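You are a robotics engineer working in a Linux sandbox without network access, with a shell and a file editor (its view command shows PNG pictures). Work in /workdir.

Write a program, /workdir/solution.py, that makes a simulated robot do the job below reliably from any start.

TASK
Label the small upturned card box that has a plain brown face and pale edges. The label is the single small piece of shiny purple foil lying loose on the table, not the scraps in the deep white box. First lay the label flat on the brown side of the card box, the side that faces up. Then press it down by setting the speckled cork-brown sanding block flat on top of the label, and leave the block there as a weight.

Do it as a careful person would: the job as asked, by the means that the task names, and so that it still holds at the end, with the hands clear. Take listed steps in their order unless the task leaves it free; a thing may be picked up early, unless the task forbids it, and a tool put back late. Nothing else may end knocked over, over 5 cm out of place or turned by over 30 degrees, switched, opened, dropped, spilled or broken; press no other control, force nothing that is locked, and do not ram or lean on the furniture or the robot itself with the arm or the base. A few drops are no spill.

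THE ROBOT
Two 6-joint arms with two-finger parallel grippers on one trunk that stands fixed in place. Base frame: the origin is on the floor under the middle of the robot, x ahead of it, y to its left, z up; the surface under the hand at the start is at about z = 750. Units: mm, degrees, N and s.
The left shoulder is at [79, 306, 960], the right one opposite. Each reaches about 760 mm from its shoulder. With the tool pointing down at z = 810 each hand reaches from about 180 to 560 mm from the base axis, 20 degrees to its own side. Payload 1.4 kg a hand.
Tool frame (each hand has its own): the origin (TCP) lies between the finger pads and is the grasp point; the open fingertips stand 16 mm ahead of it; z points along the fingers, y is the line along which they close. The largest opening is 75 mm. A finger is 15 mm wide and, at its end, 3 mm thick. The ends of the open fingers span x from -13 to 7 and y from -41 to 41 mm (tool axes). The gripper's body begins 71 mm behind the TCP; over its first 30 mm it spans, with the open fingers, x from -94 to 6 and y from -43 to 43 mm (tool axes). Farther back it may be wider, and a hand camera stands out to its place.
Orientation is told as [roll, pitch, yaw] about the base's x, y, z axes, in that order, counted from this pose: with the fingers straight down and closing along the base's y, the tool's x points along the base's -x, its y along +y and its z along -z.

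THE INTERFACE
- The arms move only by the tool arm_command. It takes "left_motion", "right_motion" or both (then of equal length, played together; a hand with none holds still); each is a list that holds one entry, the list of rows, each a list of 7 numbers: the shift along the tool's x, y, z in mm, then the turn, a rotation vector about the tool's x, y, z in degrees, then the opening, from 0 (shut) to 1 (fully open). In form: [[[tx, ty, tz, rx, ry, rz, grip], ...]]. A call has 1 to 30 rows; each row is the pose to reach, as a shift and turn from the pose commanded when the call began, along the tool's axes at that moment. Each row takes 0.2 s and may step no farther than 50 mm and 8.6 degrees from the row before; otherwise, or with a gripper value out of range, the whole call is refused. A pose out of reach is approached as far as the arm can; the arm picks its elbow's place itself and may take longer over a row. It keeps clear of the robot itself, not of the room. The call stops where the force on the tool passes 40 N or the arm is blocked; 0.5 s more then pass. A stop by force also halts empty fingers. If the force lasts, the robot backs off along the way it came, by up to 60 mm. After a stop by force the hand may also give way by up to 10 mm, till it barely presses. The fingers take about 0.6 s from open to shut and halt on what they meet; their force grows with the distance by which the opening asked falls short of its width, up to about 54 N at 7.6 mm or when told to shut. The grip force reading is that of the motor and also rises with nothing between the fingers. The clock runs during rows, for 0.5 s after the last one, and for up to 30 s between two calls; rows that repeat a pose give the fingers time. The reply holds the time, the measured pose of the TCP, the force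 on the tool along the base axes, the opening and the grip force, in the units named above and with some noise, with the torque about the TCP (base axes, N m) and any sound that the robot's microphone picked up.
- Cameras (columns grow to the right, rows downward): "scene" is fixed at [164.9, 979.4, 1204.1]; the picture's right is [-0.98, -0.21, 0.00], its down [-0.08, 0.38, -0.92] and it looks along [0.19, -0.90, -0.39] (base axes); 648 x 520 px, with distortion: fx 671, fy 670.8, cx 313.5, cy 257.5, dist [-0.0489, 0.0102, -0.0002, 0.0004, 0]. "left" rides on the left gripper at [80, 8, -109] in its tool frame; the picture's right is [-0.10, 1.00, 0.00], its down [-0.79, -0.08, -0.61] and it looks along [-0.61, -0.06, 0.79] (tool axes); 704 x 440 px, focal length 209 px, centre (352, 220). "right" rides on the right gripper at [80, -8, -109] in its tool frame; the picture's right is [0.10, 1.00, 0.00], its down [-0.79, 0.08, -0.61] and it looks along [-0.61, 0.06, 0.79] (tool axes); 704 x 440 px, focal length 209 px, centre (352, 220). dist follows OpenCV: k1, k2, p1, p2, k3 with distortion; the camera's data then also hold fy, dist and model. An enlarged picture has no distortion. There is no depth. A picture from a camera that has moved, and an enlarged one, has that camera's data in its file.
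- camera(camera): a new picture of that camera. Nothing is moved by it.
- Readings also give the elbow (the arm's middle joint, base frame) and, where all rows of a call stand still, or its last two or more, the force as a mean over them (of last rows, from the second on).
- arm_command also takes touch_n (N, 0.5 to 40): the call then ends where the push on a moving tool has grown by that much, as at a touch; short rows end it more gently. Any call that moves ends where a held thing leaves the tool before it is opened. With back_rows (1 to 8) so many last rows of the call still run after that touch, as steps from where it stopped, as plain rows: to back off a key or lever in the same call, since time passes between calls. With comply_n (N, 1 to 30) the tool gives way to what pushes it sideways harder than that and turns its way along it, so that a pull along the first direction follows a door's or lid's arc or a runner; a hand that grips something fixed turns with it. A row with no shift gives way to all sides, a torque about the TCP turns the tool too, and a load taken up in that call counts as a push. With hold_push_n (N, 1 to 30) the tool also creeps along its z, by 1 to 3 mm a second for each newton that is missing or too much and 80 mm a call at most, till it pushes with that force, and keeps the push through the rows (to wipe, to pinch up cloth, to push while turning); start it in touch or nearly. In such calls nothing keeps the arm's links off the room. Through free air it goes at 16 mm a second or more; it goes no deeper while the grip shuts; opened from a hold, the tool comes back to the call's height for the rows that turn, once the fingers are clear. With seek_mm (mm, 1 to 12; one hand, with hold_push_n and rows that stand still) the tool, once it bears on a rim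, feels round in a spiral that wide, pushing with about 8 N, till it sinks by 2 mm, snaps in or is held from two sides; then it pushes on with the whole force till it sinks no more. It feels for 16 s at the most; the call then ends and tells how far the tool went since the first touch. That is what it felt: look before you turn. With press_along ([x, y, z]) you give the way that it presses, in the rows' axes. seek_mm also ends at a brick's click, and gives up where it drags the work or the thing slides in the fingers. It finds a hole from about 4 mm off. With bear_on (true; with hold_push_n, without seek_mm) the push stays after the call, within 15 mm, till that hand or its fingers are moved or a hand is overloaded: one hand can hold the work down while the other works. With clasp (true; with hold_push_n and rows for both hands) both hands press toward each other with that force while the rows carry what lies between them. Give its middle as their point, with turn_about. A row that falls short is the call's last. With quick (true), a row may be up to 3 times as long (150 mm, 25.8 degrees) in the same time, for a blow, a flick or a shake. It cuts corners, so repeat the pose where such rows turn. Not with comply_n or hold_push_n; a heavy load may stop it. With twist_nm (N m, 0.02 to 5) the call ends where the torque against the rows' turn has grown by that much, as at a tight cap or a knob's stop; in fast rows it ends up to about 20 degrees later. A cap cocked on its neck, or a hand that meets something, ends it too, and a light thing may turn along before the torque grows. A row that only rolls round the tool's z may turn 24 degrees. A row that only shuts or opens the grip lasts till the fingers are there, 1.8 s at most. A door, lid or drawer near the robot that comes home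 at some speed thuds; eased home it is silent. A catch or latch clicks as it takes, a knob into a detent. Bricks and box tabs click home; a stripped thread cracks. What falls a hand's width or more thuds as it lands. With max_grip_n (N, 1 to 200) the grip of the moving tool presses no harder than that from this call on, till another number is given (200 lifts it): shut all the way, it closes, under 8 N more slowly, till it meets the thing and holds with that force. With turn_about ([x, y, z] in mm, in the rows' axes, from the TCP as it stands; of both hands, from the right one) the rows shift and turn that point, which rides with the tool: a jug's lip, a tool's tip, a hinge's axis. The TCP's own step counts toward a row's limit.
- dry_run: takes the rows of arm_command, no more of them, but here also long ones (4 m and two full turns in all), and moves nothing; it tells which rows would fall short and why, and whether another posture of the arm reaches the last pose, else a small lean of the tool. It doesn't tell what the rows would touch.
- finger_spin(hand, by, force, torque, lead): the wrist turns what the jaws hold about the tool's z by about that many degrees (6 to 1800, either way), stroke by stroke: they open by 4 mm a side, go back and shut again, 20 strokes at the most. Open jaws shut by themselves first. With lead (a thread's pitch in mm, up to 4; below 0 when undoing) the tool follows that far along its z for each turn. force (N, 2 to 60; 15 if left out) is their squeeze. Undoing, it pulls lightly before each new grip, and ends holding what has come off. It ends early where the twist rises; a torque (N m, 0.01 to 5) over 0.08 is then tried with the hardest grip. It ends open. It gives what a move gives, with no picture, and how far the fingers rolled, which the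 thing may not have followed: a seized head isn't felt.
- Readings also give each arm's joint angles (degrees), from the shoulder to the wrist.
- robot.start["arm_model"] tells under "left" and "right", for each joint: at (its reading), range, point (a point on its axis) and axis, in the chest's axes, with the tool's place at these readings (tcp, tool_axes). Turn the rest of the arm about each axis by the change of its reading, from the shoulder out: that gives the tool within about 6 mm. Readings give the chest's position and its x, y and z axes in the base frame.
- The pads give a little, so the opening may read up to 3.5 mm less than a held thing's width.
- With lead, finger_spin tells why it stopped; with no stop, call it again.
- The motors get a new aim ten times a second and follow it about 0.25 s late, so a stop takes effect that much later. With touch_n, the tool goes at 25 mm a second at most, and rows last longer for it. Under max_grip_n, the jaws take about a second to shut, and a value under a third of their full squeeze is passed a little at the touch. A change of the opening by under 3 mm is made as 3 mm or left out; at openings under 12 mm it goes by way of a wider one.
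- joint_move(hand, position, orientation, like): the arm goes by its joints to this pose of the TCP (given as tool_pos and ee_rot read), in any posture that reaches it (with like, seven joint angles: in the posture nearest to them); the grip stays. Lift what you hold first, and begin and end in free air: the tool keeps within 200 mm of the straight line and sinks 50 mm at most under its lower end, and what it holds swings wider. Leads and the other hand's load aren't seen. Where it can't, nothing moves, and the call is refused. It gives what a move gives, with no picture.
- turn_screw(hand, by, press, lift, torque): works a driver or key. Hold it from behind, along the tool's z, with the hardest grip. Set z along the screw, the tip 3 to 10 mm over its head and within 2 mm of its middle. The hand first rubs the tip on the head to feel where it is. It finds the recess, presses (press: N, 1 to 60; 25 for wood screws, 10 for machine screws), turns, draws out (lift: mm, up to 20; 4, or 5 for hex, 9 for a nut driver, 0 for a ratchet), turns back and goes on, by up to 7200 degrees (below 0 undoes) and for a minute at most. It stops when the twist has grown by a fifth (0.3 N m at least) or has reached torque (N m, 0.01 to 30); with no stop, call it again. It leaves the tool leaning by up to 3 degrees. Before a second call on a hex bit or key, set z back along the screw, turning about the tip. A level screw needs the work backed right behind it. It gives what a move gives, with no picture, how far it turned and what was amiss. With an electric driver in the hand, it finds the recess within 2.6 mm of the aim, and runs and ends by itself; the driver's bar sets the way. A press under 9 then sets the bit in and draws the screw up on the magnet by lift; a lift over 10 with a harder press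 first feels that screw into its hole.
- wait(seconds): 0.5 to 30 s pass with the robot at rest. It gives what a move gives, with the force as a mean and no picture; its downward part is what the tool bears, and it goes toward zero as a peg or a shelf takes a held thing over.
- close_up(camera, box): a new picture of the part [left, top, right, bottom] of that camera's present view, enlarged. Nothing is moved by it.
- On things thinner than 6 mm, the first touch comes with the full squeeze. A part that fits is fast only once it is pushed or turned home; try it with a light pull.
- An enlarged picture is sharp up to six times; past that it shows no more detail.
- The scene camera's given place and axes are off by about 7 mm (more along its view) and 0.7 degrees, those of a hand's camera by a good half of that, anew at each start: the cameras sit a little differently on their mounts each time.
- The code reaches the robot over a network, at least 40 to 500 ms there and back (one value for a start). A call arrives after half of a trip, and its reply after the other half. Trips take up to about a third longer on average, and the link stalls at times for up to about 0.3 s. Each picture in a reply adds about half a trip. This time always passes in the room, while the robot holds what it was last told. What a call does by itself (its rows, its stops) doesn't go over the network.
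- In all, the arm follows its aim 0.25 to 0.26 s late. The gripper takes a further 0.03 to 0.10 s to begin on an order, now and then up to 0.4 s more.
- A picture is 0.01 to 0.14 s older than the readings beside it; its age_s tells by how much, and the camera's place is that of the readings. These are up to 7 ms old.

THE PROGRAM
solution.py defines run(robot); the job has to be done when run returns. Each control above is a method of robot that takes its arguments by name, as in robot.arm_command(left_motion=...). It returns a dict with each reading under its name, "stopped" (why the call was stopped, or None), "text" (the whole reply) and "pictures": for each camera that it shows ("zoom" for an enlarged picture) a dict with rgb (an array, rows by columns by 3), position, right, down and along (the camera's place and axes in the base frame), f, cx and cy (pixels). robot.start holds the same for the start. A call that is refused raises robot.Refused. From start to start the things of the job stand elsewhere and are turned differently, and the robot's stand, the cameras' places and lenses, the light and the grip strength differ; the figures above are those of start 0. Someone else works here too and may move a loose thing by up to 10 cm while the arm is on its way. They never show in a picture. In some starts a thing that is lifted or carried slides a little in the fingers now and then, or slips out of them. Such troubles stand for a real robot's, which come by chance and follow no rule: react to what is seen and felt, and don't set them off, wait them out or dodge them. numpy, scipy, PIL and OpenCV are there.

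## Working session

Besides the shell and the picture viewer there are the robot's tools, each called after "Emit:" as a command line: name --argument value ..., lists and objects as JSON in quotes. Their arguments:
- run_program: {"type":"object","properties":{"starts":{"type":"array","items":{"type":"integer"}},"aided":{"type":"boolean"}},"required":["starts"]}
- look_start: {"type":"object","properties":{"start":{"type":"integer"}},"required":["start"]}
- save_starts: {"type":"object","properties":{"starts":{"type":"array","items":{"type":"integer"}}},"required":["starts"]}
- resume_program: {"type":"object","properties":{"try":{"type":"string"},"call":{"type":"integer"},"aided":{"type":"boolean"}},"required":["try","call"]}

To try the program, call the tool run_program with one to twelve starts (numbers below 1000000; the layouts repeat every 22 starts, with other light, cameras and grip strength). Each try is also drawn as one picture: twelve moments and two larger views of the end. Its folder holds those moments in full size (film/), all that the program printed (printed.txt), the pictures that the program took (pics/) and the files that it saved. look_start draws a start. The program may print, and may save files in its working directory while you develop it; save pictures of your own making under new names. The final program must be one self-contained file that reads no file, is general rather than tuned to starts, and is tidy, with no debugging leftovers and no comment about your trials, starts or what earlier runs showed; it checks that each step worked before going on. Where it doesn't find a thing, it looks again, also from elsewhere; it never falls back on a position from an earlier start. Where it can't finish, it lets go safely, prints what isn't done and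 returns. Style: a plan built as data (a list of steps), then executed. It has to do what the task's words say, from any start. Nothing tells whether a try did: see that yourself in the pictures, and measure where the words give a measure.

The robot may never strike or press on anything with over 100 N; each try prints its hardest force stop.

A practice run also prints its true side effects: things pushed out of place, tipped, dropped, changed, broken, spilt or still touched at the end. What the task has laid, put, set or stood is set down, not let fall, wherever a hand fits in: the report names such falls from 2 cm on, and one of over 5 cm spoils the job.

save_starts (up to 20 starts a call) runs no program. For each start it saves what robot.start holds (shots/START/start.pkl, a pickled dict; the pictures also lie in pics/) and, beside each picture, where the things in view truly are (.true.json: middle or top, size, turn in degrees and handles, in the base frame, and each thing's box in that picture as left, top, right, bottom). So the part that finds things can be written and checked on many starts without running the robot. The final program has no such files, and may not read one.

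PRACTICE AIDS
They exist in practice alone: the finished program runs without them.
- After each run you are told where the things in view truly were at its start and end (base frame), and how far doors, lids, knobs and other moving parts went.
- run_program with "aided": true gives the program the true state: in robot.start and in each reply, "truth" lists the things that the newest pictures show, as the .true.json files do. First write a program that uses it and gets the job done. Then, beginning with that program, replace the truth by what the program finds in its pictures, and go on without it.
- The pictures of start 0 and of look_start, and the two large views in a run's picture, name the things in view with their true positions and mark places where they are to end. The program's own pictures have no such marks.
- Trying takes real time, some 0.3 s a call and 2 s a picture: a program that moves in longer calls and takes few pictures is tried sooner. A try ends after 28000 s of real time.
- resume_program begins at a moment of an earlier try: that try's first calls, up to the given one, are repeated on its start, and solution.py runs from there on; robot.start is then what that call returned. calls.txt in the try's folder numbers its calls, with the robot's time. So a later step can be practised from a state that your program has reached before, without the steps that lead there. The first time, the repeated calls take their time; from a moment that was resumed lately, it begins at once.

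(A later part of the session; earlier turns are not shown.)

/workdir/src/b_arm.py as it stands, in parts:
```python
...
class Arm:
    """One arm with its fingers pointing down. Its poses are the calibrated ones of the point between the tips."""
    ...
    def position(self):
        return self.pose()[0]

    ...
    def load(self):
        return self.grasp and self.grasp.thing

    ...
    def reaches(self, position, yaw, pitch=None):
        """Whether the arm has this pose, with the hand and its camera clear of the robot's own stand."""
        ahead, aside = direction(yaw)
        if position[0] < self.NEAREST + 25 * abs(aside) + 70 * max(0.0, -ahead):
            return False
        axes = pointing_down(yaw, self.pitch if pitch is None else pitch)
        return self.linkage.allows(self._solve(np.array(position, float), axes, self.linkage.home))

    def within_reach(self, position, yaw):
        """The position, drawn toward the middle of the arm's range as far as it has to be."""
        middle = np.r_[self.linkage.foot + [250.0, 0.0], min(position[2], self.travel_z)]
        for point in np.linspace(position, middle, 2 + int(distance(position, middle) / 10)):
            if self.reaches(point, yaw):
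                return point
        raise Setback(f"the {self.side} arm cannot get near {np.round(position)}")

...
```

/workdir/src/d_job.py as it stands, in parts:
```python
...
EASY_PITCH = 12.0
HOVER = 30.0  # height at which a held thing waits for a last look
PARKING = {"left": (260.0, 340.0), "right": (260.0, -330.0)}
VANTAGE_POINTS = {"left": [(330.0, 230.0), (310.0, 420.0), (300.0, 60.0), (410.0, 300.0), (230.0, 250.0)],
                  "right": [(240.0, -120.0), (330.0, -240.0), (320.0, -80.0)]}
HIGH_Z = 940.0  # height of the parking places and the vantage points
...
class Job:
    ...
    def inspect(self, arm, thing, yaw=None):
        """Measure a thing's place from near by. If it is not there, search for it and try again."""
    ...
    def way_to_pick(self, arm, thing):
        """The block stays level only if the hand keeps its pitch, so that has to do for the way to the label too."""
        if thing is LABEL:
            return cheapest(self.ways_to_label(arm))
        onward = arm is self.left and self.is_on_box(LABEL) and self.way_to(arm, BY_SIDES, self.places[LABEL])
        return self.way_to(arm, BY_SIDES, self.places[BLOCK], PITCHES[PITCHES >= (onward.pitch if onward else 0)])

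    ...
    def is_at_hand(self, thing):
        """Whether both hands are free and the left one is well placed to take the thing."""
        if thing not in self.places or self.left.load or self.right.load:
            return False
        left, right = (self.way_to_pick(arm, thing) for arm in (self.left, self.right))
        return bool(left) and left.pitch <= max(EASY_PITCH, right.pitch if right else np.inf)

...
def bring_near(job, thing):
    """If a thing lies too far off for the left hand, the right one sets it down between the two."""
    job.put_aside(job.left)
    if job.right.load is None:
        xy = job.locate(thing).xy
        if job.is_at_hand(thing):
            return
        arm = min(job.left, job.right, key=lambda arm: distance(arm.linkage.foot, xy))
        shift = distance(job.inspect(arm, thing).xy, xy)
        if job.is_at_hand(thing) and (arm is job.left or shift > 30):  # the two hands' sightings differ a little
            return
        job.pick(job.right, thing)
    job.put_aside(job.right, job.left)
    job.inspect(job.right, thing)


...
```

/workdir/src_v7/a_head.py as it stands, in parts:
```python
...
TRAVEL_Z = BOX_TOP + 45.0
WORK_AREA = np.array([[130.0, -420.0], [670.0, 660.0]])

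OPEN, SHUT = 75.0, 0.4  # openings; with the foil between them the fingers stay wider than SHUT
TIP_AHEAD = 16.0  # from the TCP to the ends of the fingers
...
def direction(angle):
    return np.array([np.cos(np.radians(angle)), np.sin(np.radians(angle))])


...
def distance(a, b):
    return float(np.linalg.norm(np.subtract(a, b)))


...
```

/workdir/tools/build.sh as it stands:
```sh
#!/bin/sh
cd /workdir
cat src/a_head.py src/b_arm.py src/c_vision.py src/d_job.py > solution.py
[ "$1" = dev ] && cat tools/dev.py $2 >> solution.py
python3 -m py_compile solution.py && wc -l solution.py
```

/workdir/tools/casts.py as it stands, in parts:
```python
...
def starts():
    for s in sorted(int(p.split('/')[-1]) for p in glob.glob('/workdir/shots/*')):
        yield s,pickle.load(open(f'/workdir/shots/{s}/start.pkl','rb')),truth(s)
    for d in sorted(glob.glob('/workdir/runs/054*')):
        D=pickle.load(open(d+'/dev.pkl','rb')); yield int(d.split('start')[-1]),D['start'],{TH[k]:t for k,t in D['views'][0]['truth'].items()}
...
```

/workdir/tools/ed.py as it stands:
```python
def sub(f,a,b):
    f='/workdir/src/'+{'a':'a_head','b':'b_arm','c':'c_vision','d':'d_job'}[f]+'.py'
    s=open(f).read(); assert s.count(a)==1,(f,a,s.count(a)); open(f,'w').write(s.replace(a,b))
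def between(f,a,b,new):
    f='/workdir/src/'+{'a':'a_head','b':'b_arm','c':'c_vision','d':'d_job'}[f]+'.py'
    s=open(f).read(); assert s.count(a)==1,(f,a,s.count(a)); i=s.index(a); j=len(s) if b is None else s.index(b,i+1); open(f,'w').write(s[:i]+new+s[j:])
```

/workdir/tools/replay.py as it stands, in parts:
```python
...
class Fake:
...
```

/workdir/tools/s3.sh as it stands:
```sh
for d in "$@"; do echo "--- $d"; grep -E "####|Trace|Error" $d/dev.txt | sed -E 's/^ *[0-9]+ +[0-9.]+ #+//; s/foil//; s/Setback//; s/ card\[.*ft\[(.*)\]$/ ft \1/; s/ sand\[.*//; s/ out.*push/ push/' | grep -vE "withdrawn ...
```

```bash
cd /workdir && python3 - <<'EOF'
import pickle,numpy as np
D=pickle.load(open('runs/066_start215/dev.pkl','rb'))
m=D['start']['arm_model']['left']; print(m['range'], m['point'][0], D['start']['chest position'])
for n in (46,47,52,59):
    o=D['log'][n]; t=o['text']; print(n,len(o['call'][1]['left_motion'][0]),o['left_tool_pos'],o['left_joint angles'],o['right_tool_pos'], o['right_elbow'],o['left_elbow']); print('   ',[l for l in t.split('\n') if 'reach' in l or 'short' in l])
EOF
sed -n 83,125p runs/066_start215/dev.txt | grep -v "step z" | cut -c1-170
```

```text
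[[-148.0, 173.0], [-88.0, 118.0], [0.0, 0.0], [2.0, 175.0], [-88.0, 88.0], [2.0, 178.0], [-118.0, 118.0]] [60.0, 300.0, -40.9] [-0.0, 0.1, 960.2]
46 11 [266.1, -132.3, 877.9] [67.3, 58.1, 0.0, 40.9, 76.3, 89.9, -32.7] [259.9, -331.4, 950.5] [49.0, -298.8, 1221.9] [154.1, 75.0, 1099.0]
    []
47 6 [265.8, -137.2, 860.1] [67.5, 59.0, 0.0, 43.3, 72.7, 89.8, -32.5] [259.9, -331.4, 950.5] [49.0, -298.8, 1221.9] [153.8, 72.1, 1096.0]
    ['left hand out of reach, approached as far as the arm can: row 2 (row 2: the arm would meet the other arm; short by 7.0 mm and 0.0 degrees)']
52 7 [270.7, -138.5, 853.8] [67.0, 59.4, 0.0, 43.9, 71.1, 89.7, -32.7] [259.9, -331.4, 950.5] [49.0, -298.8, 1221.9] [155.9, 72.0, 1094.9]
    ['left hand out of reach, approached as far as the arm can: row 4 (row 4: the arm would meet the other arm; short by 18.0 mm and 0.0 degrees)']
59 6 [263.9, -204.6, 857.3] [67.4, 58.0, 0.0, 46.3, 55.2, 81.0, -28.1] [260.0, -332.6, 950.6] [49.0, -298.8, 1221.9] [154.1, 75.0, 1100.1]
    ['left hand out of reach, approached as far as the arm can: row 2 (row 2: the arm would meet the other arm; short by 4.0 mm and 0.0 degrees)']
 61 111.6 l move [ 266.2 -205.2  864. ] y-98 p21 v22 err [-2.8  1.3 -6.7] dy-0.4 F [ 3.3 -7.6  0.3] w74.9 
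 61 111.6 #### RESYNC [ 263.4 -203.9  857.3] [ 265.3 -215.1  864. ] ang0.7
 62 113.4 l move [ 268.7 -176.2  934.3] y-98 p21 v36 err [ 1.1 -1.1  1.8] dy0.1 F [-0.5  0.7 -2. ] w74.9 
 63 120.0 l move [ 260.  340.  940.] y-0 p0 v36 err [-0.8 -1.5 -2.8] dy-0.1 F [-2.6 -1.2 -2.1] w74.9 
 64 122.2 r move [ 285.9 -222.5  864. ] y19 p0 v36 err [-1.  -0.1 -1.5] dy0.0 F [-3.  -1.9  0. ] w74.9 
 65 122.2 r LOOK  sand[-0.9  4.1 -0.6]  | b [-0.5  1.2  6. ] sd [ 0.3  0.3  1.5] tw2.5 m [ 0.6  3.3  1.7] 2 
 66 124.4 r move [ 296.6 -186.1  864. ] y26 p0 v36 err [-0.5  0.3  0.2] dy-0.0 F [-2.4 -1.9 -1. ] w74.9 
 67 124.4 r LOOK  sand[-2.9  3.7 -0.5]  | b [-0.5  1.2  5.3] sd [ 0.3  0.3  1.3] tw2.5 m [ 0.6  3.3  1.7] 3 
 68 128.6 r move [ 271.5 -201.2  864. ] y81 p0 v36 err [ 0.5  0.6  0.6] dy-0.2 F [ 3.1  0.9 -0.5] w74.9 
 69 130.5 r move [ 271.5 -201.2  794. ] y82 p0 v22 err [-0.9  0.4 -0.2] dy0.4 F [-0.3 -0.2  1.7] w74.9 
 70 130.5 r LOOK  sand[-4.7  4.8 -0.9]  | b [-0.4  1.2  5.4] sd [ 0.4  0.4  0.8] tw2.5 m [ 0.6  3.3  1.8] 4 
 71 134.4 r move [ 269.7 -200.2  760. ] y81 p0 v5 err [-1.4 -1.5 -1.2] dy-0.0 F [ 1.  -0.4  1.5] w74.9 
 72 136.2 r grip 50.0 w 61.1 F 2.2 [ 268.  -201.4  758.6] foil[328, 297, 821] L65/67 W48/47 y39 z[1, 2, 0, 0] o1.00 sand[272.0, -200.0, 765.0] y-99.0 ft[750.0, 780.0]
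 73 138.3 r move [ 268.  -201.4  778.6] y81 p0 v5 err [-0.5 -0.4 -0.2] dy0.0 F [ 0.6 -0.2 -2.9] w61.1 sand[272.0, -200.0, 784.0] y-99.0 ft[769.0, 800.0]
 74 140.7 r move [ 267.5 -201.8  872.6] y81 p0 v22 err [-0.9 -1.5 -0.2] dy-0.0 F [ 0.4 -0.2 -2.7] w61.1 sand[270.0, -201.0, 878.0] y-99.0 ft[863.0, 893.0]
 75 140.7 r LOOK   | b [-0.4  1.2  5.4] sd [ 0.4  0.4  0.8] tw2.5 m [ 0.6  3.3  1.8] 4 hold [ 6.4  0. ] 8.3
 76 144.5 r move [ 240. -120.  940.] y45 p0 v22 err [-0.8  0.1 -1.6] dy-0.1 F [ 1.2 -0.6 -0.6] w61.1 sand[245.0, -121.0, 943.0] y-135.0 ft[928.0, 959.0]
 77 144.5 r LOOK   | b [-0.4  1.2  5.4] sd [ 0.4  0.4  0.8] tw2.5 m [ 0.6  3.3  1.8] 4 hold [ 6.4  0. ] 8.0
 78 148.5 r move [ 330. -240.  940.] y13 p0 v22 err [-1.4 -1.  -1.5] dy0.2 F [-2.4  1.1 -1.4] w61.1 sand[333.0, -241.0, 939.0] y-167.0 ft[923.0, 954.0]
 79 148.5 r LOOK  card[ 8.6  8.1 -1.3]  | b [-0.2  1.1  5.1] sd [ 0.1  0.2  1.4] tw2.5 m [ 0.6  3.3  1.8] 4 hold [ 6.  0.] 13.7
 80 153.8 r move [ 254.     9.9  877.7] y1 p0 v22 err [-1.  -0.6 -0.5] dy0.2 F [-2.6 -4.4 -1.2] w61.1 sand[262.0, 3.0, 869.0] y-178.0 ft[853.0, 885.0]
 81 157.4 r move [ 254.     9.9  793.7] y1 p0 v10 err [-2.   0.  -1.4] dy0.2 F [ 0.1 -0.6  0.7] w61.1 sand[261.0, 2.0, 785.0] y-178.0 ft[769.0, 801.0]
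 82 157.4 r LOOK   | b [ 0.1  2.2  2.4] sd [ 0.3  0.2  1.6] tw2.5 m [ 0.6  3.3  1.8] 4 hold [ 8.8  0. ] 21.0
 83 159.2 r move [ 251.2    9.9  785. ] y1 p0 v5 err [-0.3 -1.5 -1.3] dy0.1 F [ 1.6  1.6 -2.1] w61.1 sand[260.0, 0.0, 778.0] y-179.0 ft[761.0, 795.0]
 87 163.4 r grip 75.0 w 74.9 F -1.3 [ 251.3    9.6  782.1] foil[328, 297, 821] L65/67 W48/47 y39 z[1, 2, 0, 0] o1.00 sand[261.0, 1.0, 765.0] y-179.0 ft[750.0, 780.0]
 88 166.7 r move [ 251.3    9.6  820.1] y1 p0 v5 err [ 0.7 -1.  -0.5] dy0.0 F [-0.4  0.2 -2.9] w74.9 
 89 168.5 r move [ 252.     8.5  864. ] y1 p0 v22 err [ 0.5 -0.3  0.9] dy0.1 F [-0.5  1.  -1.3] w74.9 
 90 169.7 r grip 75.0 w 74.9 F -1.8 [ 252.6    8.3  865. ] foil[328, 297, 821] L65/67 W48/47 y39 z[1, 2, 0, 0] o1.00 sand[261.0, 1.0, 765.0] y-179.0 ft[750.0, 780.0]
 90 169.7 ####   withdrawn sand[261.0, 1.0, 765.0] y-179.0 ft[750.0, 780.0]
 91 173.2 r move [ 273.6   31.   864. ] y57 p0 v36 err [ 0.3 -1.2  0. ] dy0.0 F [-0.2 -0.5  1.4] w74.9 
 92 173.2 r LOOK  sand[-9.3  6.8 -1.2]  | b [ 0.1  2.2  2.5] sd [ 0.4  0.3  1.3] tw2.5 m [ 0.6  3.3  1.8] 4 
 92 173.2 ===== pick up the block
 93 176.1 r move [ 273.4   30.5  940. ] y57 p0 v36 err [ 0.8 -0.  -1.2] dy0.3 F [-0.8 -3.7 -1.8] w74.9 
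 94 180.2 r move [ 260. -330.  940.] y0 p0 v36 err [-1.   0.7 -1.3] dy0.2 F [-2.9  2.3 -1.8] w74.9 
 95 184.2 l move [265.5 -13.1 864. ] y-57 p0 v36 err [-0.8 -1.5  0.8] dy0.1 F [-4.2  6.6 -0.6] w74.9 
 96 184.2 l LOOK  sand[ -9.5 -21.3  -1.2]  | b [-1.6  3.1  3.4] sd [ 0.7  0.7  1.5] tw-1.3 m [ 2.8 -2.8 -3.8] 4 
 97 188.9 l move [247.5 -20.3 864. ] y-0 p0 v36 err [ 0.7 -1.3  1.2] dy0.0 F [ 1.1 -2.6 -0.4] w74.9 
 98 190.9 l move [247.5 -20.3 794. ] y0 p0 v22 err [ 1.7 -2.3  1.3] dy0.3 F [-0.9 -0.7  2.3] w74.9 
 99 190.9 l LOOK  sand[ -4.1 -18.1  -0.9]  | b [-1.4  3.   2.9] sd [ 0.7  0.8  1.1] tw-1.3 m [ 2.8 -2.8 -3.8] 5 
100 192.9 l move [252.9 -17.1 794. ] y0 p0 v22 err [-2.5  1.3 -1.6] dy0.1 F [ 0.8 -1.   1.4] w74.9 
```

```bash
cd /workdir && PYTHONPATH=tools python3 - <<'EOF'
from ed import *
sub('d','''PARKING = {"left": (260.0, 340.0), "right": (260.0, -330.0)}
''','')
sub('a','''WORK_AREA = np.array([[130.0, -420.0], [670.0, 660.0]])
''','''WORK_AREA = np.array([[130.0, -420.0], [670.0, 660.0]])
PARKING = {"left": (260.0, 350.0), "right": (250.0, -380.0)}  # where a hand waits while the other one works
''')
sub('b','''        """Whether the arm has this pose, with the hand and its camera clear of the robot's own stand."""
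        ahead, aside = direction(yaw)
        if position[0] < self.NEAREST + 25 * abs(aside) + 70 * max(0.0, -ahead):
            return False
''','''        """Whether the arm has this pose, with the hand and its camera clear of the stand and the other hand."""
        ahead, aside = direction(yaw)
        if position[0] < self.NEAREST + 25 * abs(aside) + 70 * max(0.0, -ahead):
            return False
        if distance(position[:2] + 60 * direction(yaw), PARKING["right" if self.side == "left" else "left"]) < 190:
            return False
''')
EOF
sh tools/build.sh dev; cat tools/ways.py | head -30; python3 - <<'EOF'
exec(open('/workdir/tools/casts.py').read().split("if __name__")[0])
n=0
for s,st,T in starts():
    if s<300: continue
    for h in ('left','right'):
        a=Arm(Fake(st),h)
        if not a.reaches(np.array([*PARKING[h],HIGH_Z]),0.0): print(s,h,'no', a.within_reach(np.array([*PARKING[h],HIGH_Z]),0.0))
    n+=1
print(n)
EOF
```

```text
1472 solution.py
exec(open('/workdir/tools/replay.py').read())
import glob,json
for s in range(22):
    st=pickle.load(open(f'/workdir/shots/{s}/start.pkl','rb')); job=Job(Fake(st)); T={}
    for f in glob.glob(f'/workdir/shots/{s}/**/*.true.json',recursive=True):
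        d=json.load(open(f)); d=d if isinstance(d,list) else d.get('things',d)
        for t in d:
            k={'offcut of foil':LABEL,'upturned card box':BOX,'sanding block':BLOCK}.get(t['name'])
            if k and t['centre'][2]<900: T[k]=t
    if len(T)<3: print(s,'missing',set(TH.values())-set(T)); continue
    job.places={k:tplace(k,t) for k,t in T.items()}; L=job.places[LABEL]=job.places[LABEL]._replace(z=TABLE_Z)
    job.sheet=Sheet(L,68,48,rectangle(L,68,48)[:,:2],1); C=np.array(T[LABEL]['own_corners'])[:,:2]; out=[]
    t0=time.time(); W=sorted(filter(None,job.ways_to_label(job.left)),key=lambda w:w.cost); t0=time.time()-t0
    for w in W:
        h=hand_place(L,w.grasp.hold,w.yaw); lay=job.way_to(job.left,w.grasp,face_of(job.places[BOX]))
        out.append('%s %.1f p%d r%.0f rel%.0f/%s'%('mid' if w.grasp is BY_MIDDLE else 'c%d'%np.linalg.norm(C-h.xy,axis=1).argmin(),w.cost,w.pitch,job.room_for(w.grasp,h),wrap(w.yaw-job.left.heading(h.xy)),lay and int(lay.pitch)))
    print(s,' | '.join(out),'%.1fs'%t0)
100
```

Emit:
run_program --starts '[215,250,272,294,316]' --aided true

```text
start 215: the program ran to its end; ended at 353 s after 156 calls; force stops 0; side effects: sander was not pressed home; picture: runs/067_start215/film.png
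truly, at the start (base frame, mm): offcut of foil middle [275.0, 55.0, 754.0], its own corners [[233.0, 61.0, 761.0], [256.0, 19.0, 754.0], [317.0, 50.0, 756.0], [292.0, 91.0, 760.0]], 100% lying open; upturned card box middle [328.0, 301.0, 784.0], turned -58.0 degrees; sanding block middle [276.0, -132.0, 765.0], turned -101.0 degrees; swivel lid middle [447.0, 193.0, 780.0], turned to 128.7 degrees (shut 0.0, open 135.0); wooden box middle [269.0, 480.0, 846.0], turned 159.0 degrees; wooden pot middle [448.0, 128.0, 761.0], turned -80.0 degrees; wooden pot middle [390.0, 38.0, 758.0], turned -50.0 degrees; swivel lid middle [273.0, 496.0, 851.0], turned to -0.0 degrees (shut 0.0, open 135.0); wooden box middle [450.0, 105.0, 763.0], turned -86.0 degrees; swivel lid middle [397.0, 506.0, 866.0], turned to -0.0 degrees (shut 0.0, open 135.0); wooden box middle [397.0, 506.0, 849.0], turned -157.0 degrees; free end of the tape middle [233.0, -328.0, 828.0], slid to 0.0 (shut 0.0, open 45.0); wooden box middle [310.0, 527.0, 823.0], turned -70.0 degrees; tape roll middle [317.0, -326.0, 808.0], turned to 0.0 degrees (shut 0.0, open 360.0); wooden pot lid middle [507.0, -138.0, 782.0], turned -108.0 degrees; swivel lid middle [488.0, 482.0, 833.0], turned to 0.0 degrees (shut 0.0, open 135.0)
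truly, at the end (base frame, mm): offcut of foil middle [330.0, 295.0, 821.0], its own corners [[288.0, 290.0, 824.0], [322.0, 255.0, 825.0], [371.0, 302.0, 826.0], [336.0, 326.0, 820.0]], 100% lying open; upturned card box middle [328.0, 301.0, 784.0], turned -58.0 degrees; sanding block middle [279.0, -171.0, 765.0], turned -145.0 degrees; free end of the tape middle [233.0, -328.0, 828.0], slid to 0.0 (shut 0.0, open 45.0); tape roll middle [317.0, -326.0, 808.0], turned to 0.0 degrees (shut 0.0, open 360.0); wooden box middle [269.0, 480.0, 846.0], turned 159.0 degrees; swivel lid middle [273.0, 496.0, 851.0], turned to -0.0 degrees (shut 0.0, open 135.0); red tape dispenser middle [305.0, -326.0, 798.0], turned -89.0 degrees; small patterned box middle [282.0, -397.0, 758.0], turned -92.0 degrees; red gift box lid middle [286.0, -516.0, 783.0], turned -93.0 degrees; swivel lid middle [206.0, 512.0, 810.0], turned to -0.0 degrees (shut 0.0, open 135.0); wooden box middle [207.0, 528.0, 809.0], turned 169.0 degrees; wooden box middle [256.0, 573.0, 827.0], turned -82.0 degrees; swivel lid middle [261.0, 614.0, 881.0], turned to 0.0 degrees (shut 0.0, open 135.0); wooden box middle [261.0, 614.0, 864.0], turned -130.0 degrees; ribbon reel middle [483.0, -418.0, 774.0], turned -90.0 degrees
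truly, parts that move: swivel lid turns from 0 (shut) to 135 (open) degrees: 128.7 at the start, 128.7 to 128.7 on the way, 128.7 at the end; swivel lid turns from 0 (shut) to 135 (open) degrees: -0 at the start, -0 to -0 on the way, -0 at the end; swivel lid turns from 0 (shut) to 135 (open) degrees: -0 at the start, -0 to -0 on the way, -0 at the end; free end of the tape slides from 0 (shut) to 45 (open) mm: 0 at the start, 0 to 0 on the way, 0 at the end; tape roll turns from 0 (shut) to 360 (open) degrees: 0 at the start, 0 to 0 on the way, 0 at the end; swivel lid turns from 0 (shut) to 135 (open) degrees: 0 at the start, 0 to 0 on the way, 0 at the end; swivel lid turns from 0 (shut) to 135 (open) degrees: 128.7 at the start, 128.7 to 128.7 on the way, 128.7 at the end; swivel lid turns from 0 (shut) to 135 (open) degrees: 0 at the start, 0 to 0 on the way, 0 at the end
bring the block within reach: the right arm was stopped: stopped in row 7 (right hand): the held thing left the tool; the commanded pose is now the measured one
recover: the sanding block is not in the hand
pick up the block: the left hand cannot get at the sanding block
pick up the block: the left hand cannot get at the sanding block
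pick up the block: the left hand cannot get at the sanding block
pick up the block: the left hand cannot get at the sanding block
pick up the block: the left hand cannot get at the sanding block
pick up the block: the left hand cannot get at the sanding block
pick up the block: the left hand cannot get at the sanding block
pick up the block: the left hand cannot get at the sanding block
pick up the block: the left hand cannot get at the sanding block
pick up the block: the left hand cannot get at the sanding block
pick up the block: the left hand cannot get at the sanding block
pick up the block: the left hand cannot get at the sanding block
Not done: bring the block within reach; pick up the block; set the block on the label; take the hands clear

start 250: the program ran to its end; ended at 368 s after 224 calls; force stops 0; side effects: none; picture: runs/067_start250/film.png
truly, at the start (base frame, mm): offcut of foil middle [425.0, 205.0, 754.0], its own corners [[383.0, 211.0, 761.0], [406.0, 169.0, 754.0], [467.0, 200.0, 756.0], [442.0, 241.0, 760.0]], 100% lying open; upturned card box middle [437.0, 332.0, 784.0], turned -3.0 degrees; sanding block middle [432.0, 104.0, 765.0], turned 85.0 degrees; free end of the tape middle [383.0, -178.0, 828.0], slid to 0.0 (shut 0.0, open 45.0); tape roll middle [467.0, -176.0, 808.0], turned to 0.0 degrees (shut 0.0, open 360.0); red tape dispenser middle [455.0, -176.0, 798.0], turned -89.0 degrees; wooden box middle [419.0, 630.0, 846.0], turned 159.0 degrees; swivel lid middle [423.0, 646.0, 851.0], turned to -0.0 degrees (shut 0.0, open 135.0); swivel lid middle [356.0, 662.0, 810.0], turned to -0.0 degrees (shut 0.0, open 135.0); wooden box middle [357.0, 678.0, 809.0], turned 169.0 degrees; small patterned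 box middle [432.0, -247.0, 758.0], turned -92.0 degrees; swivel lid middle [358.0, 696.0, 809.0], turned to 0.0 degrees (shut 0.0, open 135.0); wooden pot middle [540.0, 188.0, 758.0], turned -50.0 degrees; wooden box middle [460.0, 677.0, 823.0], turned -70.0 degrees; wooden box middle [359.0, 712.0, 809.0], turned 173.0 degrees; swivel lid middle [598.0, 343.0, 780.0], turned to 128.7 degrees (shut 0.0, open 135.0)
truly, at the end (base frame, mm): offcut of foil middle [439.0, 328.0, 819.0], its own corners [[410.0, 303.0, 819.0], [459.0, 297.0, 819.0], [469.0, 348.0, 819.0], [423.0, 364.0, 819.0]], 94% lying open; upturned card box middle [437.0, 332.0, 784.0], turned -3.0 degrees; sanding block middle [429.0, 326.0, 834.0], turned -101.0 degrees; red gift box lid middle [436.0, -366.0, 783.0], turned -93.0 degrees; free end of the tape middle [383.0, -178.0, 828.0], slid to 0.0 (shut 0.0, open 45.0); small patterned box middle [432.0, -247.0, 758.0], turned -92.0 degrees; lattice lid middle [465.0, -569.0, 784.0], turned to -0.0 degrees (shut 0.0, open 100.0); red tape dispenser middle [455.0, -176.0, 798.0], turned -89.0 degrees; lattice incense box middle [465.0, -568.0, 765.0], turned -5.0 degrees; wooden pot middle [540.0, 188.0, 758.0], turned -50.0 degrees; swivel lid middle [598.0, 343.0, 780.0], turned to 128.7 degrees (shut 0.0, open 135.0); wooden pot middle [598.0, 278.0, 761.0], turned -80.0 degrees; wooden box middle [600.0, 255.0, 763.0], turned -86.0 degrees; ribbon reel middle [638.0, -361.0, 774.0], turned -70.0 degrees; ribbon reel middle [633.0, -268.0, 774.0], turned -90.0 degrees; swivel lid middle [547.0, 656.0, 866.0], turned to -0.0 degrees (shut 0.0, open 135.0)
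truly, parts that move: free end of the tape slides from 0 (shut) to 45 (open) mm: 0 at the start, 0 to 0 on the way, 0 at the end; tape roll turns from 0 (shut) to 360 (open) degrees: 0 at the start, 0 to 0 on the way, 0 at the end; swivel lid turns from 0 (shut) to 135 (open) degrees: -0 at the start, -0 to -0 on the way, -0 at the end; swivel lid turns from 0 (shut) to 135 (open) degrees: -0 at the start, -0 to -0 on the way, -0 at the end; swivel lid turns from 0 (shut) to 135 (open) degrees: 0 at the start, 0 to 0 on the way, 0 at the end; swivel lid turns from 0 (shut) to 135 (open) degrees: 128.7 at the start, 128.7 to 128.7 on the way, 128.7 at the end; lattice lid turns from 0 (shut) to 100 (open) degrees: -0 at the start, -0 to -0 on the way, -0 at the end; swivel lid turns from 0 (shut) to 135 (open) degrees: -0 at the start, -0 to -0 on the way, -0 at the end
Done: the label lies on the box, under the sanding block.

start 272: the program ran to its end; ended at 192 s after 126 calls; force stops 0; side effects: none; picture: runs/067_start272/film.png
truly, at the start (base frame, mm): offcut of foil middle [425.0, 205.0, 754.0], its own corners [[383.0, 211.0, 761.0], [406.0, 169.0, 754.0], [467.0, 200.0, 756.0], [442.0, 241.0, 760.0]], 100% lying open; upturned card box middle [437.0, 332.0, 784.0], turned -3.0 degrees; sanding block middle [432.0, 104.0, 765.0], turned 85.0 degrees; free end of the tape middle [383.0, -178.0, 828.0], slid to 0.0 (shut 0.0, open 45.0); tape roll middle [467.0, -176.0, 808.0], turned to 0.0 degrees (shut 0.0, open 360.0); red tape dispenser middle [455.0, -176.0, 798.0], turned -89.0 degrees; small patterned box middle [432.0, -247.0, 758.0], turned -92.0 degrees; wooden box middle [419.0, 630.0, 846.0], turned 159.0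 degrees; swivel lid middle [423.0, 646.0, 851.0], turned to -0.0 degrees (shut 0.0, open 135.0); wooden pot middle [540.0, 188.0, 758.0], turned -50.0 degrees; swivel lid middle [356.0, 662.0, 810.0], turned to -0.0 degrees (shut 0.0, open 135.0); ball of spoilt foil middle [599.0, -256.0, 910.0], turned 98.0 degrees; wooden box middle [357.0, 678.0, 809.0], turned 169.0 degrees; swivel lid middle [598.0, 343.0, 780.0], turned to 128.7 degrees (shut 0.0, open 135.0); red gift box lid middle [436.0, -366.0, 783.0], turned -93.0 degrees; swivel lid middle [358.0, 696.0, 809.0], turned to 0.0 degrees (shut 0.0, open 135.0)
truly, at the end (base frame, mm): upturned card box middle [437.0, 332.0, 784.0], turned -3.0 degrees; sanding block middle [440.0, 327.0, 834.0], turned 82.0 degrees; red gift box lid middle [436.0, -366.0, 783.0], turned -93.0 degrees; free end of the tape middle [383.0, -178.0, 828.0], slid to 0.0 (shut 0.0, open 45.0); small patterned box middle [432.0, -247.0, 758.0], turned -92.0 degrees; tape roll middle [467.0, -176.0, 808.0], turned to 0.0 degrees (shut 0.0, open 360.0); lattice lid middle [465.0, -569.0, 784.0], turned to -0.0 degrees (shut 0.0, open 100.0); red tape dispenser middle [455.0, -176.0, 798.0], turned -89.0 degrees; wooden box middle [419.0, 630.0, 846.0], turned 159.0 degrees; lattice incense box middle [465.0, -568.0, 765.0], turned -5.0 degrees; swivel lid middle [423.0, 646.0, 851.0], turned to -0.0 degrees (shut 0.0, open 135.0); swivel lid middle [356.0, 662.0, 810.0], turned to -0.0 degrees (shut 0.0, open 135.0); offcut of foil middle [611.0, -316.0, 933.0], its own corners [[572.0, -277.0, 920.0], [599.0, -371.0, 932.0], [652.0, -355.0, 946.0], [626.0, -263.0, 927.0]], 100% lying open; wooden box middle [357.0, 678.0, 809.0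], turned 169.0 degrees; wooden pot middle [540.0, 188.0, 758.0], turned -50.0 degrees; swivel lid middle [598.0, 343.0, 780.0], turned to 128.7 degrees (shut 0.0, open 135.0)
truly, parts that move: free end of the tape slides from 0 (shut) to 45 (open) mm: 0 at the start, 0 to 0 on the way, 0 at the end; tape roll turns from 0 (shut) to 360 (open) degrees: 0 at the start, 0 to 0 on the way, 0 at the end; swivel lid turns from 0 (shut) to 135 (open) degrees: -0 at the start, -0 to -0 on the way, -0 at the end; swivel lid turns from 0 (shut) to 135 (open) degrees: -0 at the start, -0 to -0 on the way, -0 at the end; swivel lid turns from 0 (shut) to 135 (open) degrees: 128.7 at the start, 128.7 to 128.7 on the way, 128.7 at the end; swivel lid turns from 0 (shut) to 135 (open) degrees: 0 at the start, 0 to 0 on the way, 0 at the end; lattice lid turns from 0 (shut) to 100 (open) degrees: -0 at the start, -0 to -0 on the way, -0 at the end; swivel lid turns from 0 (shut) to 135 (open) degrees: -0 at the start, -0 to -0 on the way, -0 at the end
pick up the block: the sanding block has gone from under the hand
Done: the label lies on the box, under the sanding block.

start 294: the program ran to its end; ended at 406 s after 215 calls; force stops 0; side effects: none; picture: runs/067_start294/film.png
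truly, at the start (base frame, mm): offcut of foil middle [425.0, 205.0, 754.0], its own corners [[383.0, 211.0, 761.0], [406.0, 169.0, 754.0], [467.0, 200.0, 756.0], [442.0, 241.0, 760.0]], 100% lying open; upturned card box middle [437.0, 332.0, 784.0], turned -3.0 degrees; sanding block middle [432.0, 104.0, 765.0], turned 85.0 degrees; free end of the tape middle [383.0, -178.0, 828.0], slid to 0.0 (shut 0.0, open 45.0); tape roll middle [467.0, -176.0, 808.0], turned to 0.0 degrees (shut 0.0, open 360.0); red tape dispenser middle [455.0, -176.0, 798.0], turned -89.0 degrees; small patterned box middle [432.0, -247.0, 758.0], turned -92.0 degrees; wooden pot middle [540.0, 188.0, 758.0], turned -50.0 degrees; ball of spoilt foil middle [599.0, -256.0, 910.0], turned 98.0 degrees; wooden box middle [419.0, 630.0, 846.0], turned 159.0 degrees; swivel lid middle [598.0, 343.0, 780.0], turned to 128.7 degrees (shut 0.0, open 135.0); red gift box lid middle [436.0, -366.0, 783.0], turned -93.0 degrees; red gift box middle [436.0, -366.0, 770.0], turned -93.0 degrees; wooden pot middle [598.0, 278.0, 761.0], turned -80.0 degrees; swivel lid middle [423.0, 646.0, 851.0], turned to -0.0 degrees (shut 0.0, open 135.0); wooden box middle [600.0, 255.0, 763.0], turned -86.0 degrees
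truly, at the end (base frame, mm): upturned card box middle [448.0, 419.0, 784.0], turned -3.0 degrees; sanding block middle [445.0, 421.0, 834.0], turned -105.0 degrees; red gift box lid middle [436.0, -366.0, 783.0], turned -93.0 degrees; red gift box middle [436.0, -366.0, 770.0], turned -93.0 degrees; free end of the tape middle [383.0, -178.0, 828.0], slid to 0.0 (shut 0.0, open 45.0); small patterned box middle [432.0, -247.0, 758.0], turned -92.0 degrees; tape roll middle [467.0, -176.0, 808.0], turned to 0.0 degrees (shut 0.0, open 360.0); lattice lid middle [465.0, -569.0, 784.0], turned to -0.0 degrees (shut 0.0, open 100.0); red tape dispenser middle [455.0, -176.0, 798.0], turned -89.0 degrees; wooden box middle [419.0, 630.0, 846.0], turned 159.0 degrees; lattice incense box middle [465.0, -568.0, 765.0], turned -5.0 degrees; swivel lid middle [423.0, 646.0, 851.0], turned to -0.0 degrees (shut 0.0, open 135.0); offcut of foil middle [611.0, -316.0, 933.0], its own corners [[572.0, -277.0, 920.0], [599.0, -371.0, 932.0], [652.0, -355.0, 946.0], [626.0, -263.0, 927.0]], 100% lying open; wooden pot middle [540.0, 188.0, 758.0], turned -50.0 degrees; swivel lid middle [598.0, 343.0, 780.0], turned to 128.7 degrees (shut 0.0, open 135.0); offcut of foil middle [653.0, -385.0, 932.0], its own corners [[603.0, -369.0, 933.0], [619.0, -421.0, 938.0], [703.0, -399.0, 938.0], [687.0, -348.0, 932.0]], 100% lying open
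truly, parts that move: free end of the tape slides from 0 (shut) to 45 (open) mm: 0 at the start, 0 to 0 on the way, 0 at the end; tape roll turns from 0 (shut) to 360 (open) degrees: 0 at the start, 0 to 0 on the way, 0 at the end; swivel lid turns from 0 (shut) to 135 (open) degrees: 128.7 at the start, 128.7 to 128.7 on the way, 128.7 at the end; swivel lid turns from 0 (shut) to 135 (open) degrees: -0 at the start, -0 to -0 on the way, -0 at the end; lattice lid turns from 0 (shut) to 100 (open) degrees: -0 at the start, -0 to -0 on the way, -0 at the end; swivel lid turns from 0 (shut) to 135 (open) degrees: -0 at the start, -0 to -0 on the way, -0 at the end; swivel lid turns from 0 (shut) to 135 (open) degrees: 128.7 at the start, -0 to 128.7 on the way, -0 at the end; swivel lid turns from 0 (shut) to 135 (open) degrees: 0 at the start, 0 to 0 on the way, 0 at the end
Done: the label lies on the box, under the sanding block.

start 316: the program ran to its end; ended at 174 s after 116 calls; force stops 0; side effects: none; picture: runs/067_start316/film.png
truly, at the start (base frame, mm): offcut of foil middle [425.0, 205.0, 754.0], its own corners [[383.0, 211.0, 761.0], [406.0, 169.0, 754.0], [467.0, 200.0, 756.0], [442.0, 241.0, 760.0]], 100% lying open; upturned card box middle [437.0, 332.0, 784.0], turned -3.0 degrees; sanding block middle [432.0, 104.0, 765.0], turned 85.0 degrees; free end of the tape middle [383.0, -178.0, 828.0], slid to 0.0 (shut 0.0, open 45.0); tape roll middle [467.0, -176.0, 808.0], turned to 0.0 degrees (shut 0.0, open 360.0); red tape dispenser middle [455.0, -176.0, 798.0], turned -89.0 degrees; wooden box middle [419.0, 630.0, 846.0], turned 159.0 degrees; swivel lid middle [423.0, 646.0, 851.0], turned to -0.0 degrees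 (shut 0.0, open 135.0); swivel lid middle [356.0, 662.0, 810.0], turned to -0.0 degrees (shut 0.0, open 135.0); swivel lid middle [598.0, 343.0, 780.0], turned to 128.7 degrees (shut 0.0, open 135.0); wooden pot middle [540.0, 188.0, 758.0], turned -50.0 degrees; small patterned box middle [432.0, -247.0, 758.0], turned -92.0 degrees; wooden box middle [357.0, 678.0, 809.0], turned 169.0 degrees; wooden pot middle [598.0, 278.0, 761.0], turned -80.0 degrees; wooden box middle [600.0, 255.0, 763.0], turned -86.0 degrees; swivel lid middle [358.0, 696.0, 809.0], turned to 0.0 degrees (shut 0.0, open 135.0)
truly, at the end (base frame, mm): upturned card box middle [437.0, 332.0, 784.0], turned -3.0 degrees; sanding block middle [437.0, 316.0, 834.0], turned -113.0 degrees; red gift box lid middle [436.0, -366.0, 783.0], turned -93.0 degrees; free end of the tape middle [383.0, -178.0, 828.0], slid to 0.0 (shut 0.0, open 45.0); small patterned box middle [432.0, -247.0, 758.0], turned -92.0 degrees; tape roll middle [467.0, -176.0, 808.0], turned to 0.0 degrees (shut 0.0, open 360.0); lattice lid middle [465.0, -569.0, 784.0], turned to -0.0 degrees (shut 0.0, open 100.0); red tape dispenser middle [455.0, -176.0, 798.0], turned -89.0 degrees; lattice incense box middle [465.0, -568.0, 765.0], turned -5.0 degrees; wooden pot middle [540.0, 188.0, 758.0], turned -50.0 degrees; swivel lid middle [598.0, 343.0, 780.0], turned to 128.7 degrees (shut 0.0, open 135.0); wooden pot middle [598.0, 278.0, 761.0], turned -80.0 degrees; wooden box middle [600.0, 255.0, 763.0], turned -86.0 degrees; ribbon reel middle [638.0, -361.0, 774.0], turned -70.0 degrees; ribbon reel middle [633.0, -268.0, 774.0], turned -90.0 degrees; flattened cream paper packet middle [395.0, -742.0, 760.0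], turned -93.0 degrees
truly, parts that move: free end of the tape slides from 0 (shut) to 45 (open) mm: 0 at the start, 0 to 0 on the way, 0 at the end; tape roll turns from 0 (shut) to 360 (open) degrees: 0 at the start, 0 to 0 on the way, 0 at the end; swivel lid turns from 0 (shut) to 135 (open) degrees: -0 at the start, -0 to -0 on the way, -0 at the end; swivel lid turns from 0 (shut) to 135 (open) degrees: -0 at the start, -0 to -0 on the way, -0 at the end; swivel lid turns from 0 (shut) to 135 (open) degrees: 128.7 at the start, 128.7 to 128.7 on the way, 128.7 at the end; swivel lid turns from 0 (shut) to 135 (open) degrees: 0 at the start, 0 to 0 on the way, 0 at the end; lattice lid turns from 0 (shut) to 100 (open) degrees: -0 at the start, -0 to -0 on the way, -0 at the end; swivel lid turns from 0 (shut) to 135 (open) degrees: -0 at the start, -0 to -0 on the way, -0 at the end
Done: the label lies on the box, under the sanding block.
```

```bash
cd /workdir && sh tools/s3.sh runs/067_start2[5-9]* runs/067_start316 | grep -v "DOWN.*push\(4\|14\)"; n=$(grep -n "held thing left" runs/067_start215/dev.txt | head -1 | cut -d: -f1); sed -n "$((n-8)),$((n+32))p" runs/067_start215/dev.txt | sed -E 's/\| b.*//; s/foil.*//' | cut -c1-170
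```

```text
--- runs/067_start250
 DOWN c1 [ 21.  25.] h10 push5 F6 p0 rel-46
 SHUT w1.4 [425, 204, 756] L18/28 W36/45 y13 z[13, 4, 0, 4] o0.50
 LETGO [437, 332, 824] L27/43 W31/39 y83 z[13, 5, 0, 4] o0.65
 lay  [434, 326, 824] L47/46 W32/45 y91 z[15, 7, 4, 0] o0.76 
 END t368 [439, 328, 819] L62/52 W49/49 y78 z[0, 0, 0, 0] o0.94 ft 819.0, 849.0
--- runs/067_start272
 DOWN c1 [ 18.5  22.7] h10 push5 F5 p0 rel-45
 SHUT w1.6 [425, 207, 754] L42/31 W46/31 y39 z[2, 0, 8, 4] o0.59
 LETGO [441, 330, 823] L51/41 W45/31 y98 z[6, 0, 11, 6] o0.71
 lay  [441, 327, 822] L61/55 W46/35 y88 z[6, 0, 9, 2] o0.88 
!!!!! pick up the block ('the sanding block has gone from under the hand') [445, 332, 821] L63/52 W4
 END t192 [445, 332, 819] L64/55 W49/49 y86 z[0, 0, 0, 0] o0.96 ft 819.0, 849.0
--- runs/067_start294
 DOWN c1 [ 19.1  26.4] h10 push5 F6 p0 rel-43
 SHUT w1.4 [426, 206, 753] L40/48 W47/48 y22 z[0, 6, 3, 6] o0.71
 LETGO [454, 416, 822] L43/53 W46/46 y82 z[0, 5, 1, 5] o0.80
 lay  [453, 411, 823] L47/54 W46/46 y83 z[0, 6, 1, 4] o0.86 
 END t405 [446, 425, 819] L56/66 W48/48 y73 z[0, 0, 0, 0] o0.96 ft 819.0, 849.0
--- runs/067_start316
 DOWN c1 [ 17.1  22.6] h10 push5 F6 p0 rel-45
 SHUT w1.5 [429, 205, 755] L43/39 W47/38 y13 z[2, 0, 11, 19] o0.66
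 LETGO [439, 329, 824] L50/46 W47/40 y74 z[0, 1, 9, 19] o0.77
 lay  [438, 326, 822] L62/48 W46/46 y77 z[0, 1, 7, 0] o0.84 
 END t174 [442, 327, 819] L67/51 W48/49 y71 z[0, 0, 0, 0] o0.97 ft 819.0, 849.0
 50  86.1 r LOOK  sand[-5.1  6.3 -2. ]  
 51  89.6 r move [ 270.  -129.6  760. ] y77 p0 v5 err [-0.9 -1.9 -1.3] dy-0.2 F [-0.6 -0.6  2. ] w74.9 
 52  91.7 r grip 50.0 w 61.1 F 1.5 [ 269.  -131.8  758.1] 
 53  93.9 r move [ 269.  -131.8  778.1] y77 p0 v5 err [-0.5 -0.3 -0.5] dy0.0 F [-0.6  0.9 -3.4] w61.1 sand[273.0, -132.0, 779.0] y-101.0 ft[763.0, 795.0]
 54  96.2 r move [ 268.5 -132.1  872.1] y77 p0 v22 err [-1.  -1.4 -0.3] dy0.1 F [ 0.4  0.4 -2.7] w61.1 sand[272.0, -133.0, 873.0] y-101.0 ft[857.0, 889.0]
 55  96.2 r LOOK   
 56  99.7 r move [ 240. -120.  940.] y45 p0 v22 err [-0.4  0.4 -0. ] dy0.3 F [ 0.8 -0.8 -1.5] w61.1 sand[246.0, -121.0, 941.0] y-133.0 ft[925.0, 957.0]
 57  99.7 r LOOK   
 58 103.0 ####!!!!! bring the block within reach Setback('the right arm was stopped: stopped in row 7 (right hand): the held thing left the tool; the commanded pose is no
 60 104.8 r grip 75.0 w 74.9 F -0.5 [ 294.2 -194.2  939.2] 
 60 104.8 ===== bring the block within reach
 61 107.1 r move [ 322.4 -181.   864. ] y24 p0 v36 err [-1.1  0.2 -1.5] dy0.0 F [-0.1  0.8  2.3] w74.9 
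 62 107.1 r LOOK  sand[-2.   3.1 -1.8]  
 62 107.1 ===== pick up the block
 63 109.8 r move [ 321.1 -180.3  940. ] y25 p0 v36 err [-1.4 -0.4 -0.9] dy-0.1 F [ 0.8 -1.7 -2.3] w74.9 
 64 112.5 r move [ 250. -380.  940.] y0 p0 v36 err [-2.1 -0.5  0.9] dy0.2 F [ 3.8  0.2  0.9] w74.9 
 65 117.5 l move [ 291.5 -102.3  864. ] y-65 p0 v36 err [ 0.4  0.1 -0.8] dy-0.0 F [-5.  10.  -0.7] w74.9 
 66 117.5 l LOOK  sand[-11.7 -27.8  -0.2]  
 66 117.5 ####!!!!! pick up the block Setback('the left hand cannot get at the sanding block') 
 66 117.5 ===== bring the block within reach
 67 120.9 l move [293.3 -46.1 929.1] y-65 p0 v36 err [ 0.   0.9 -3.3] dy0.2 F [ 3.1 -5.8  1.5] w74.9 
 68 125.3 l move [ 260.  350.  940.] y-0 p0 v36 err [-0.6  0.4 -1.5] dy-0.4 F [-2.3 -1.9 -1.9] w74.9 
 69 128.1 r move [ 289.7 -187.8  864. ] y26 p0 v36 err [-1.5  1.  -0.8] dy0.1 F [-2.6 -2.3 -0.4] w74.9 
 70 128.1 r LOOK  sand[-1.4  4.5 -1.4]  
 70 128.1 ===== pick up the block
 71 130.9 r move [ 288.  -186.3  940. ] y26 p0 v36 err [-0.4  1.1  0.4] dy0.1 F [ 0.9  0.3 -2.4] w74.9 
 72 133.6 r move [ 250. -380.  940.] y0 p0 v36 err [ 0.2 -0.9 -1.3] dy0.2 F [-0.7  0.7 -1.3] w74.9 
 73 138.7 l move [292.2 -99.3 864. ] y-65 p0 v36 err [ 1.5  0.4 -2. ] dy-0.2 F [-3.5  7.  -1.1] w74.9 
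 74 138.7 l LOOK  sand[-11.6 -28.7  -0.1]  
 74 138.7 ####!!!!! pick up the block Setback('the left hand cannot get at the sanding block') 
 74 138.7 ===== bring the block within reach
 75 142.2 l move [295.  -41.9 928.9] y-65 p0 v36 err [ 0.4  1.9 -4. ] dy-0.2 F [ 1.4 -3.6 -0.2] w74.9 
 76 146.6 l move [ 260.  350.  940.] y-0 p0 v36 err [-0.7  0.4 -1.6] dy-0.2 F [-2.8 -1.3 -1.3] w74.9 
 77 149.3 r move [ 289.9 -188.9  864. ] y25 p0 v36 err [-1.8 -0.3 -1.6] dy-0.3 F [-2.5 -3.2  0.1] w74.9 
 78 149.3 r LOOK  sand[-1.2  4.7 -1.4]  
 78 149.3 ===== pick up the block
 79 152.1 r move [ 287.9 -188.4  940. ] y26 p0 v36 err [-0.7 -0.1  0.8] dy0.1 F [ 0.1 -0.6 -2.2] w74.9 
 80 154.9 r move [ 250. -380.  940.] y0 p0 v36 err [-1.  -1.4 -1.7] dy0.3 F [-1.6  1.  -1.7] w74.9 
 81 160.0 l move [292.4 -99.2 864. ] y-65 p0 v36 err [ 1.3  0.4 -1.1] dy-0.1 F [-5.9 12.3 -2.5] w74.9 
 82 160.0 l LOOK  sand[-11.8 -28.5  -0.2]  
 82 160.0 ####!!!!! pick up the block Setback('the left hand cannot get at the sanding block') 
```

```bash
cd /workdir && PYTHONPATH=tools python3 - <<'EOF'
from ed import *
sub('d','''        shift = distance(job.inspect(arm, thing).xy, xy)
        if job.is_at_hand(thing) and (arm is job.left or shift > 30):  # the two hands' sightings differ a little
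            return
''','''        job.inspect(arm, thing)
        way = job.way_to_pick(job.right, thing)
        if job.is_at_hand(thing) and (arm is job.left or not way or way.pitch > EASY_PITCH):
            return  # else the right hand takes it even so: the left one may see it farther off
''')
EOF
for d in runs/04[0-9]* runs/05[0-4]*; do [ -f $d/dev.txt ] && grep -A4 "DOWN.*push5" $d/dev.txt | grep -E "DOWN|SHUT" | paste - - | awk -v d=$d '{print d, $0}' ; done | sed -E 's/ +[0-9]+ +[0-9.]+ ####//g; s/foil\[[^]]*\]//' | awk '{match($0,/rel-?[0-9]+/); r=substr($0,RSTART+3,RLENGTH-3)+0; if (r>35||r<-35) print}' | cut -c1-170 | head -50
```

```text
runs/048_start67 DOWN c2 [-10.6   2.7] h0 out1 roll0.2 push5 F6 p0 rel-59	 SHUT w0.0  L68/59 W45/37 y50 z[18, 0, 0, 17] o0.97
runs/048_start74 DOWN c0 [-14.    4.8] h0 out-1 roll-1.4 push5 F8 p0 rel-95	 SHUT w0.0  L67/67 W48/47 y26 z[0, 7, 7, 11] o1.00
runs/048_start79 DOWN c2 [ 0.5  2.5] h0 out1 roll0.2 push5 F6 p0 rel-64	 SHUT w0.0  L67/57 W49/33 y29 z[5, 4, 0, 17] o0.98
runs/052_start74 DOWN c1 [ 21.3  24.9] h8 out-1 roll-0.6 push5 F5 p0 rel-50	 SHUT w0.0  L66/65 W48/48 y27 z[0, 4, 4, 9] o1.00
runs/052_start74 DOWN c1 [ 18.5  24.1] h9 out-1 roll-0.0 push5 F7 p0 rel-47	 SHUT w1.4  L40/43 W49/42 y28 z[0, 5, 14, 6] o0.70
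runs/053_start74 DOWN c1 [ 21.8  24.9] h9 out-1 roll-0.6 push5 F6 p0 rel-50	 SHUT w0.0  L66/66 W48/47 y28 z[0, 5, 5, 9] o1.00
runs/053_start74 DOWN c1 [ 17.8  25.4] h10 out-1 roll-0.1 push5 F7 p0 rel-51	 SHUT w0.0  L65/65 W48/47 y28 z[0, 2, 2, 7] o1.00
runs/053_start74 DOWN c1 [ 17.8  22.5] h8 out-1 roll0.4 push5 F8 p0 rel-45	 SHUT w1.4  L49/51 W49/45 y29 z[0, 5, 7, 14] o0.82
runs/054_start206 DOWN c1 [ 21.4  18.7] h4 out-1 roll-0.6 push5 F8 p0 rel-47	 SHUT w1.7  L49/41 W49/33 y29 z[0, 2, 15, 14] o0.69
runs/054_start209 DOWN c2 [ 4.6  5.5] h0 out1 roll0.2 push5 F8 p0 rel-43	 SHUT w0.0  L46/45 W47/33 y118 z[39, 30, 0, 8] o0.76
runs/054_start210 DOWN c1 [ 5.9  5. ] h5 out-1 roll-1.4 push5 F8 p0 rel36	 SHUT w1.6  L58/46 W41/49 y23 z[5, 0, 29, 35] o0.89
```

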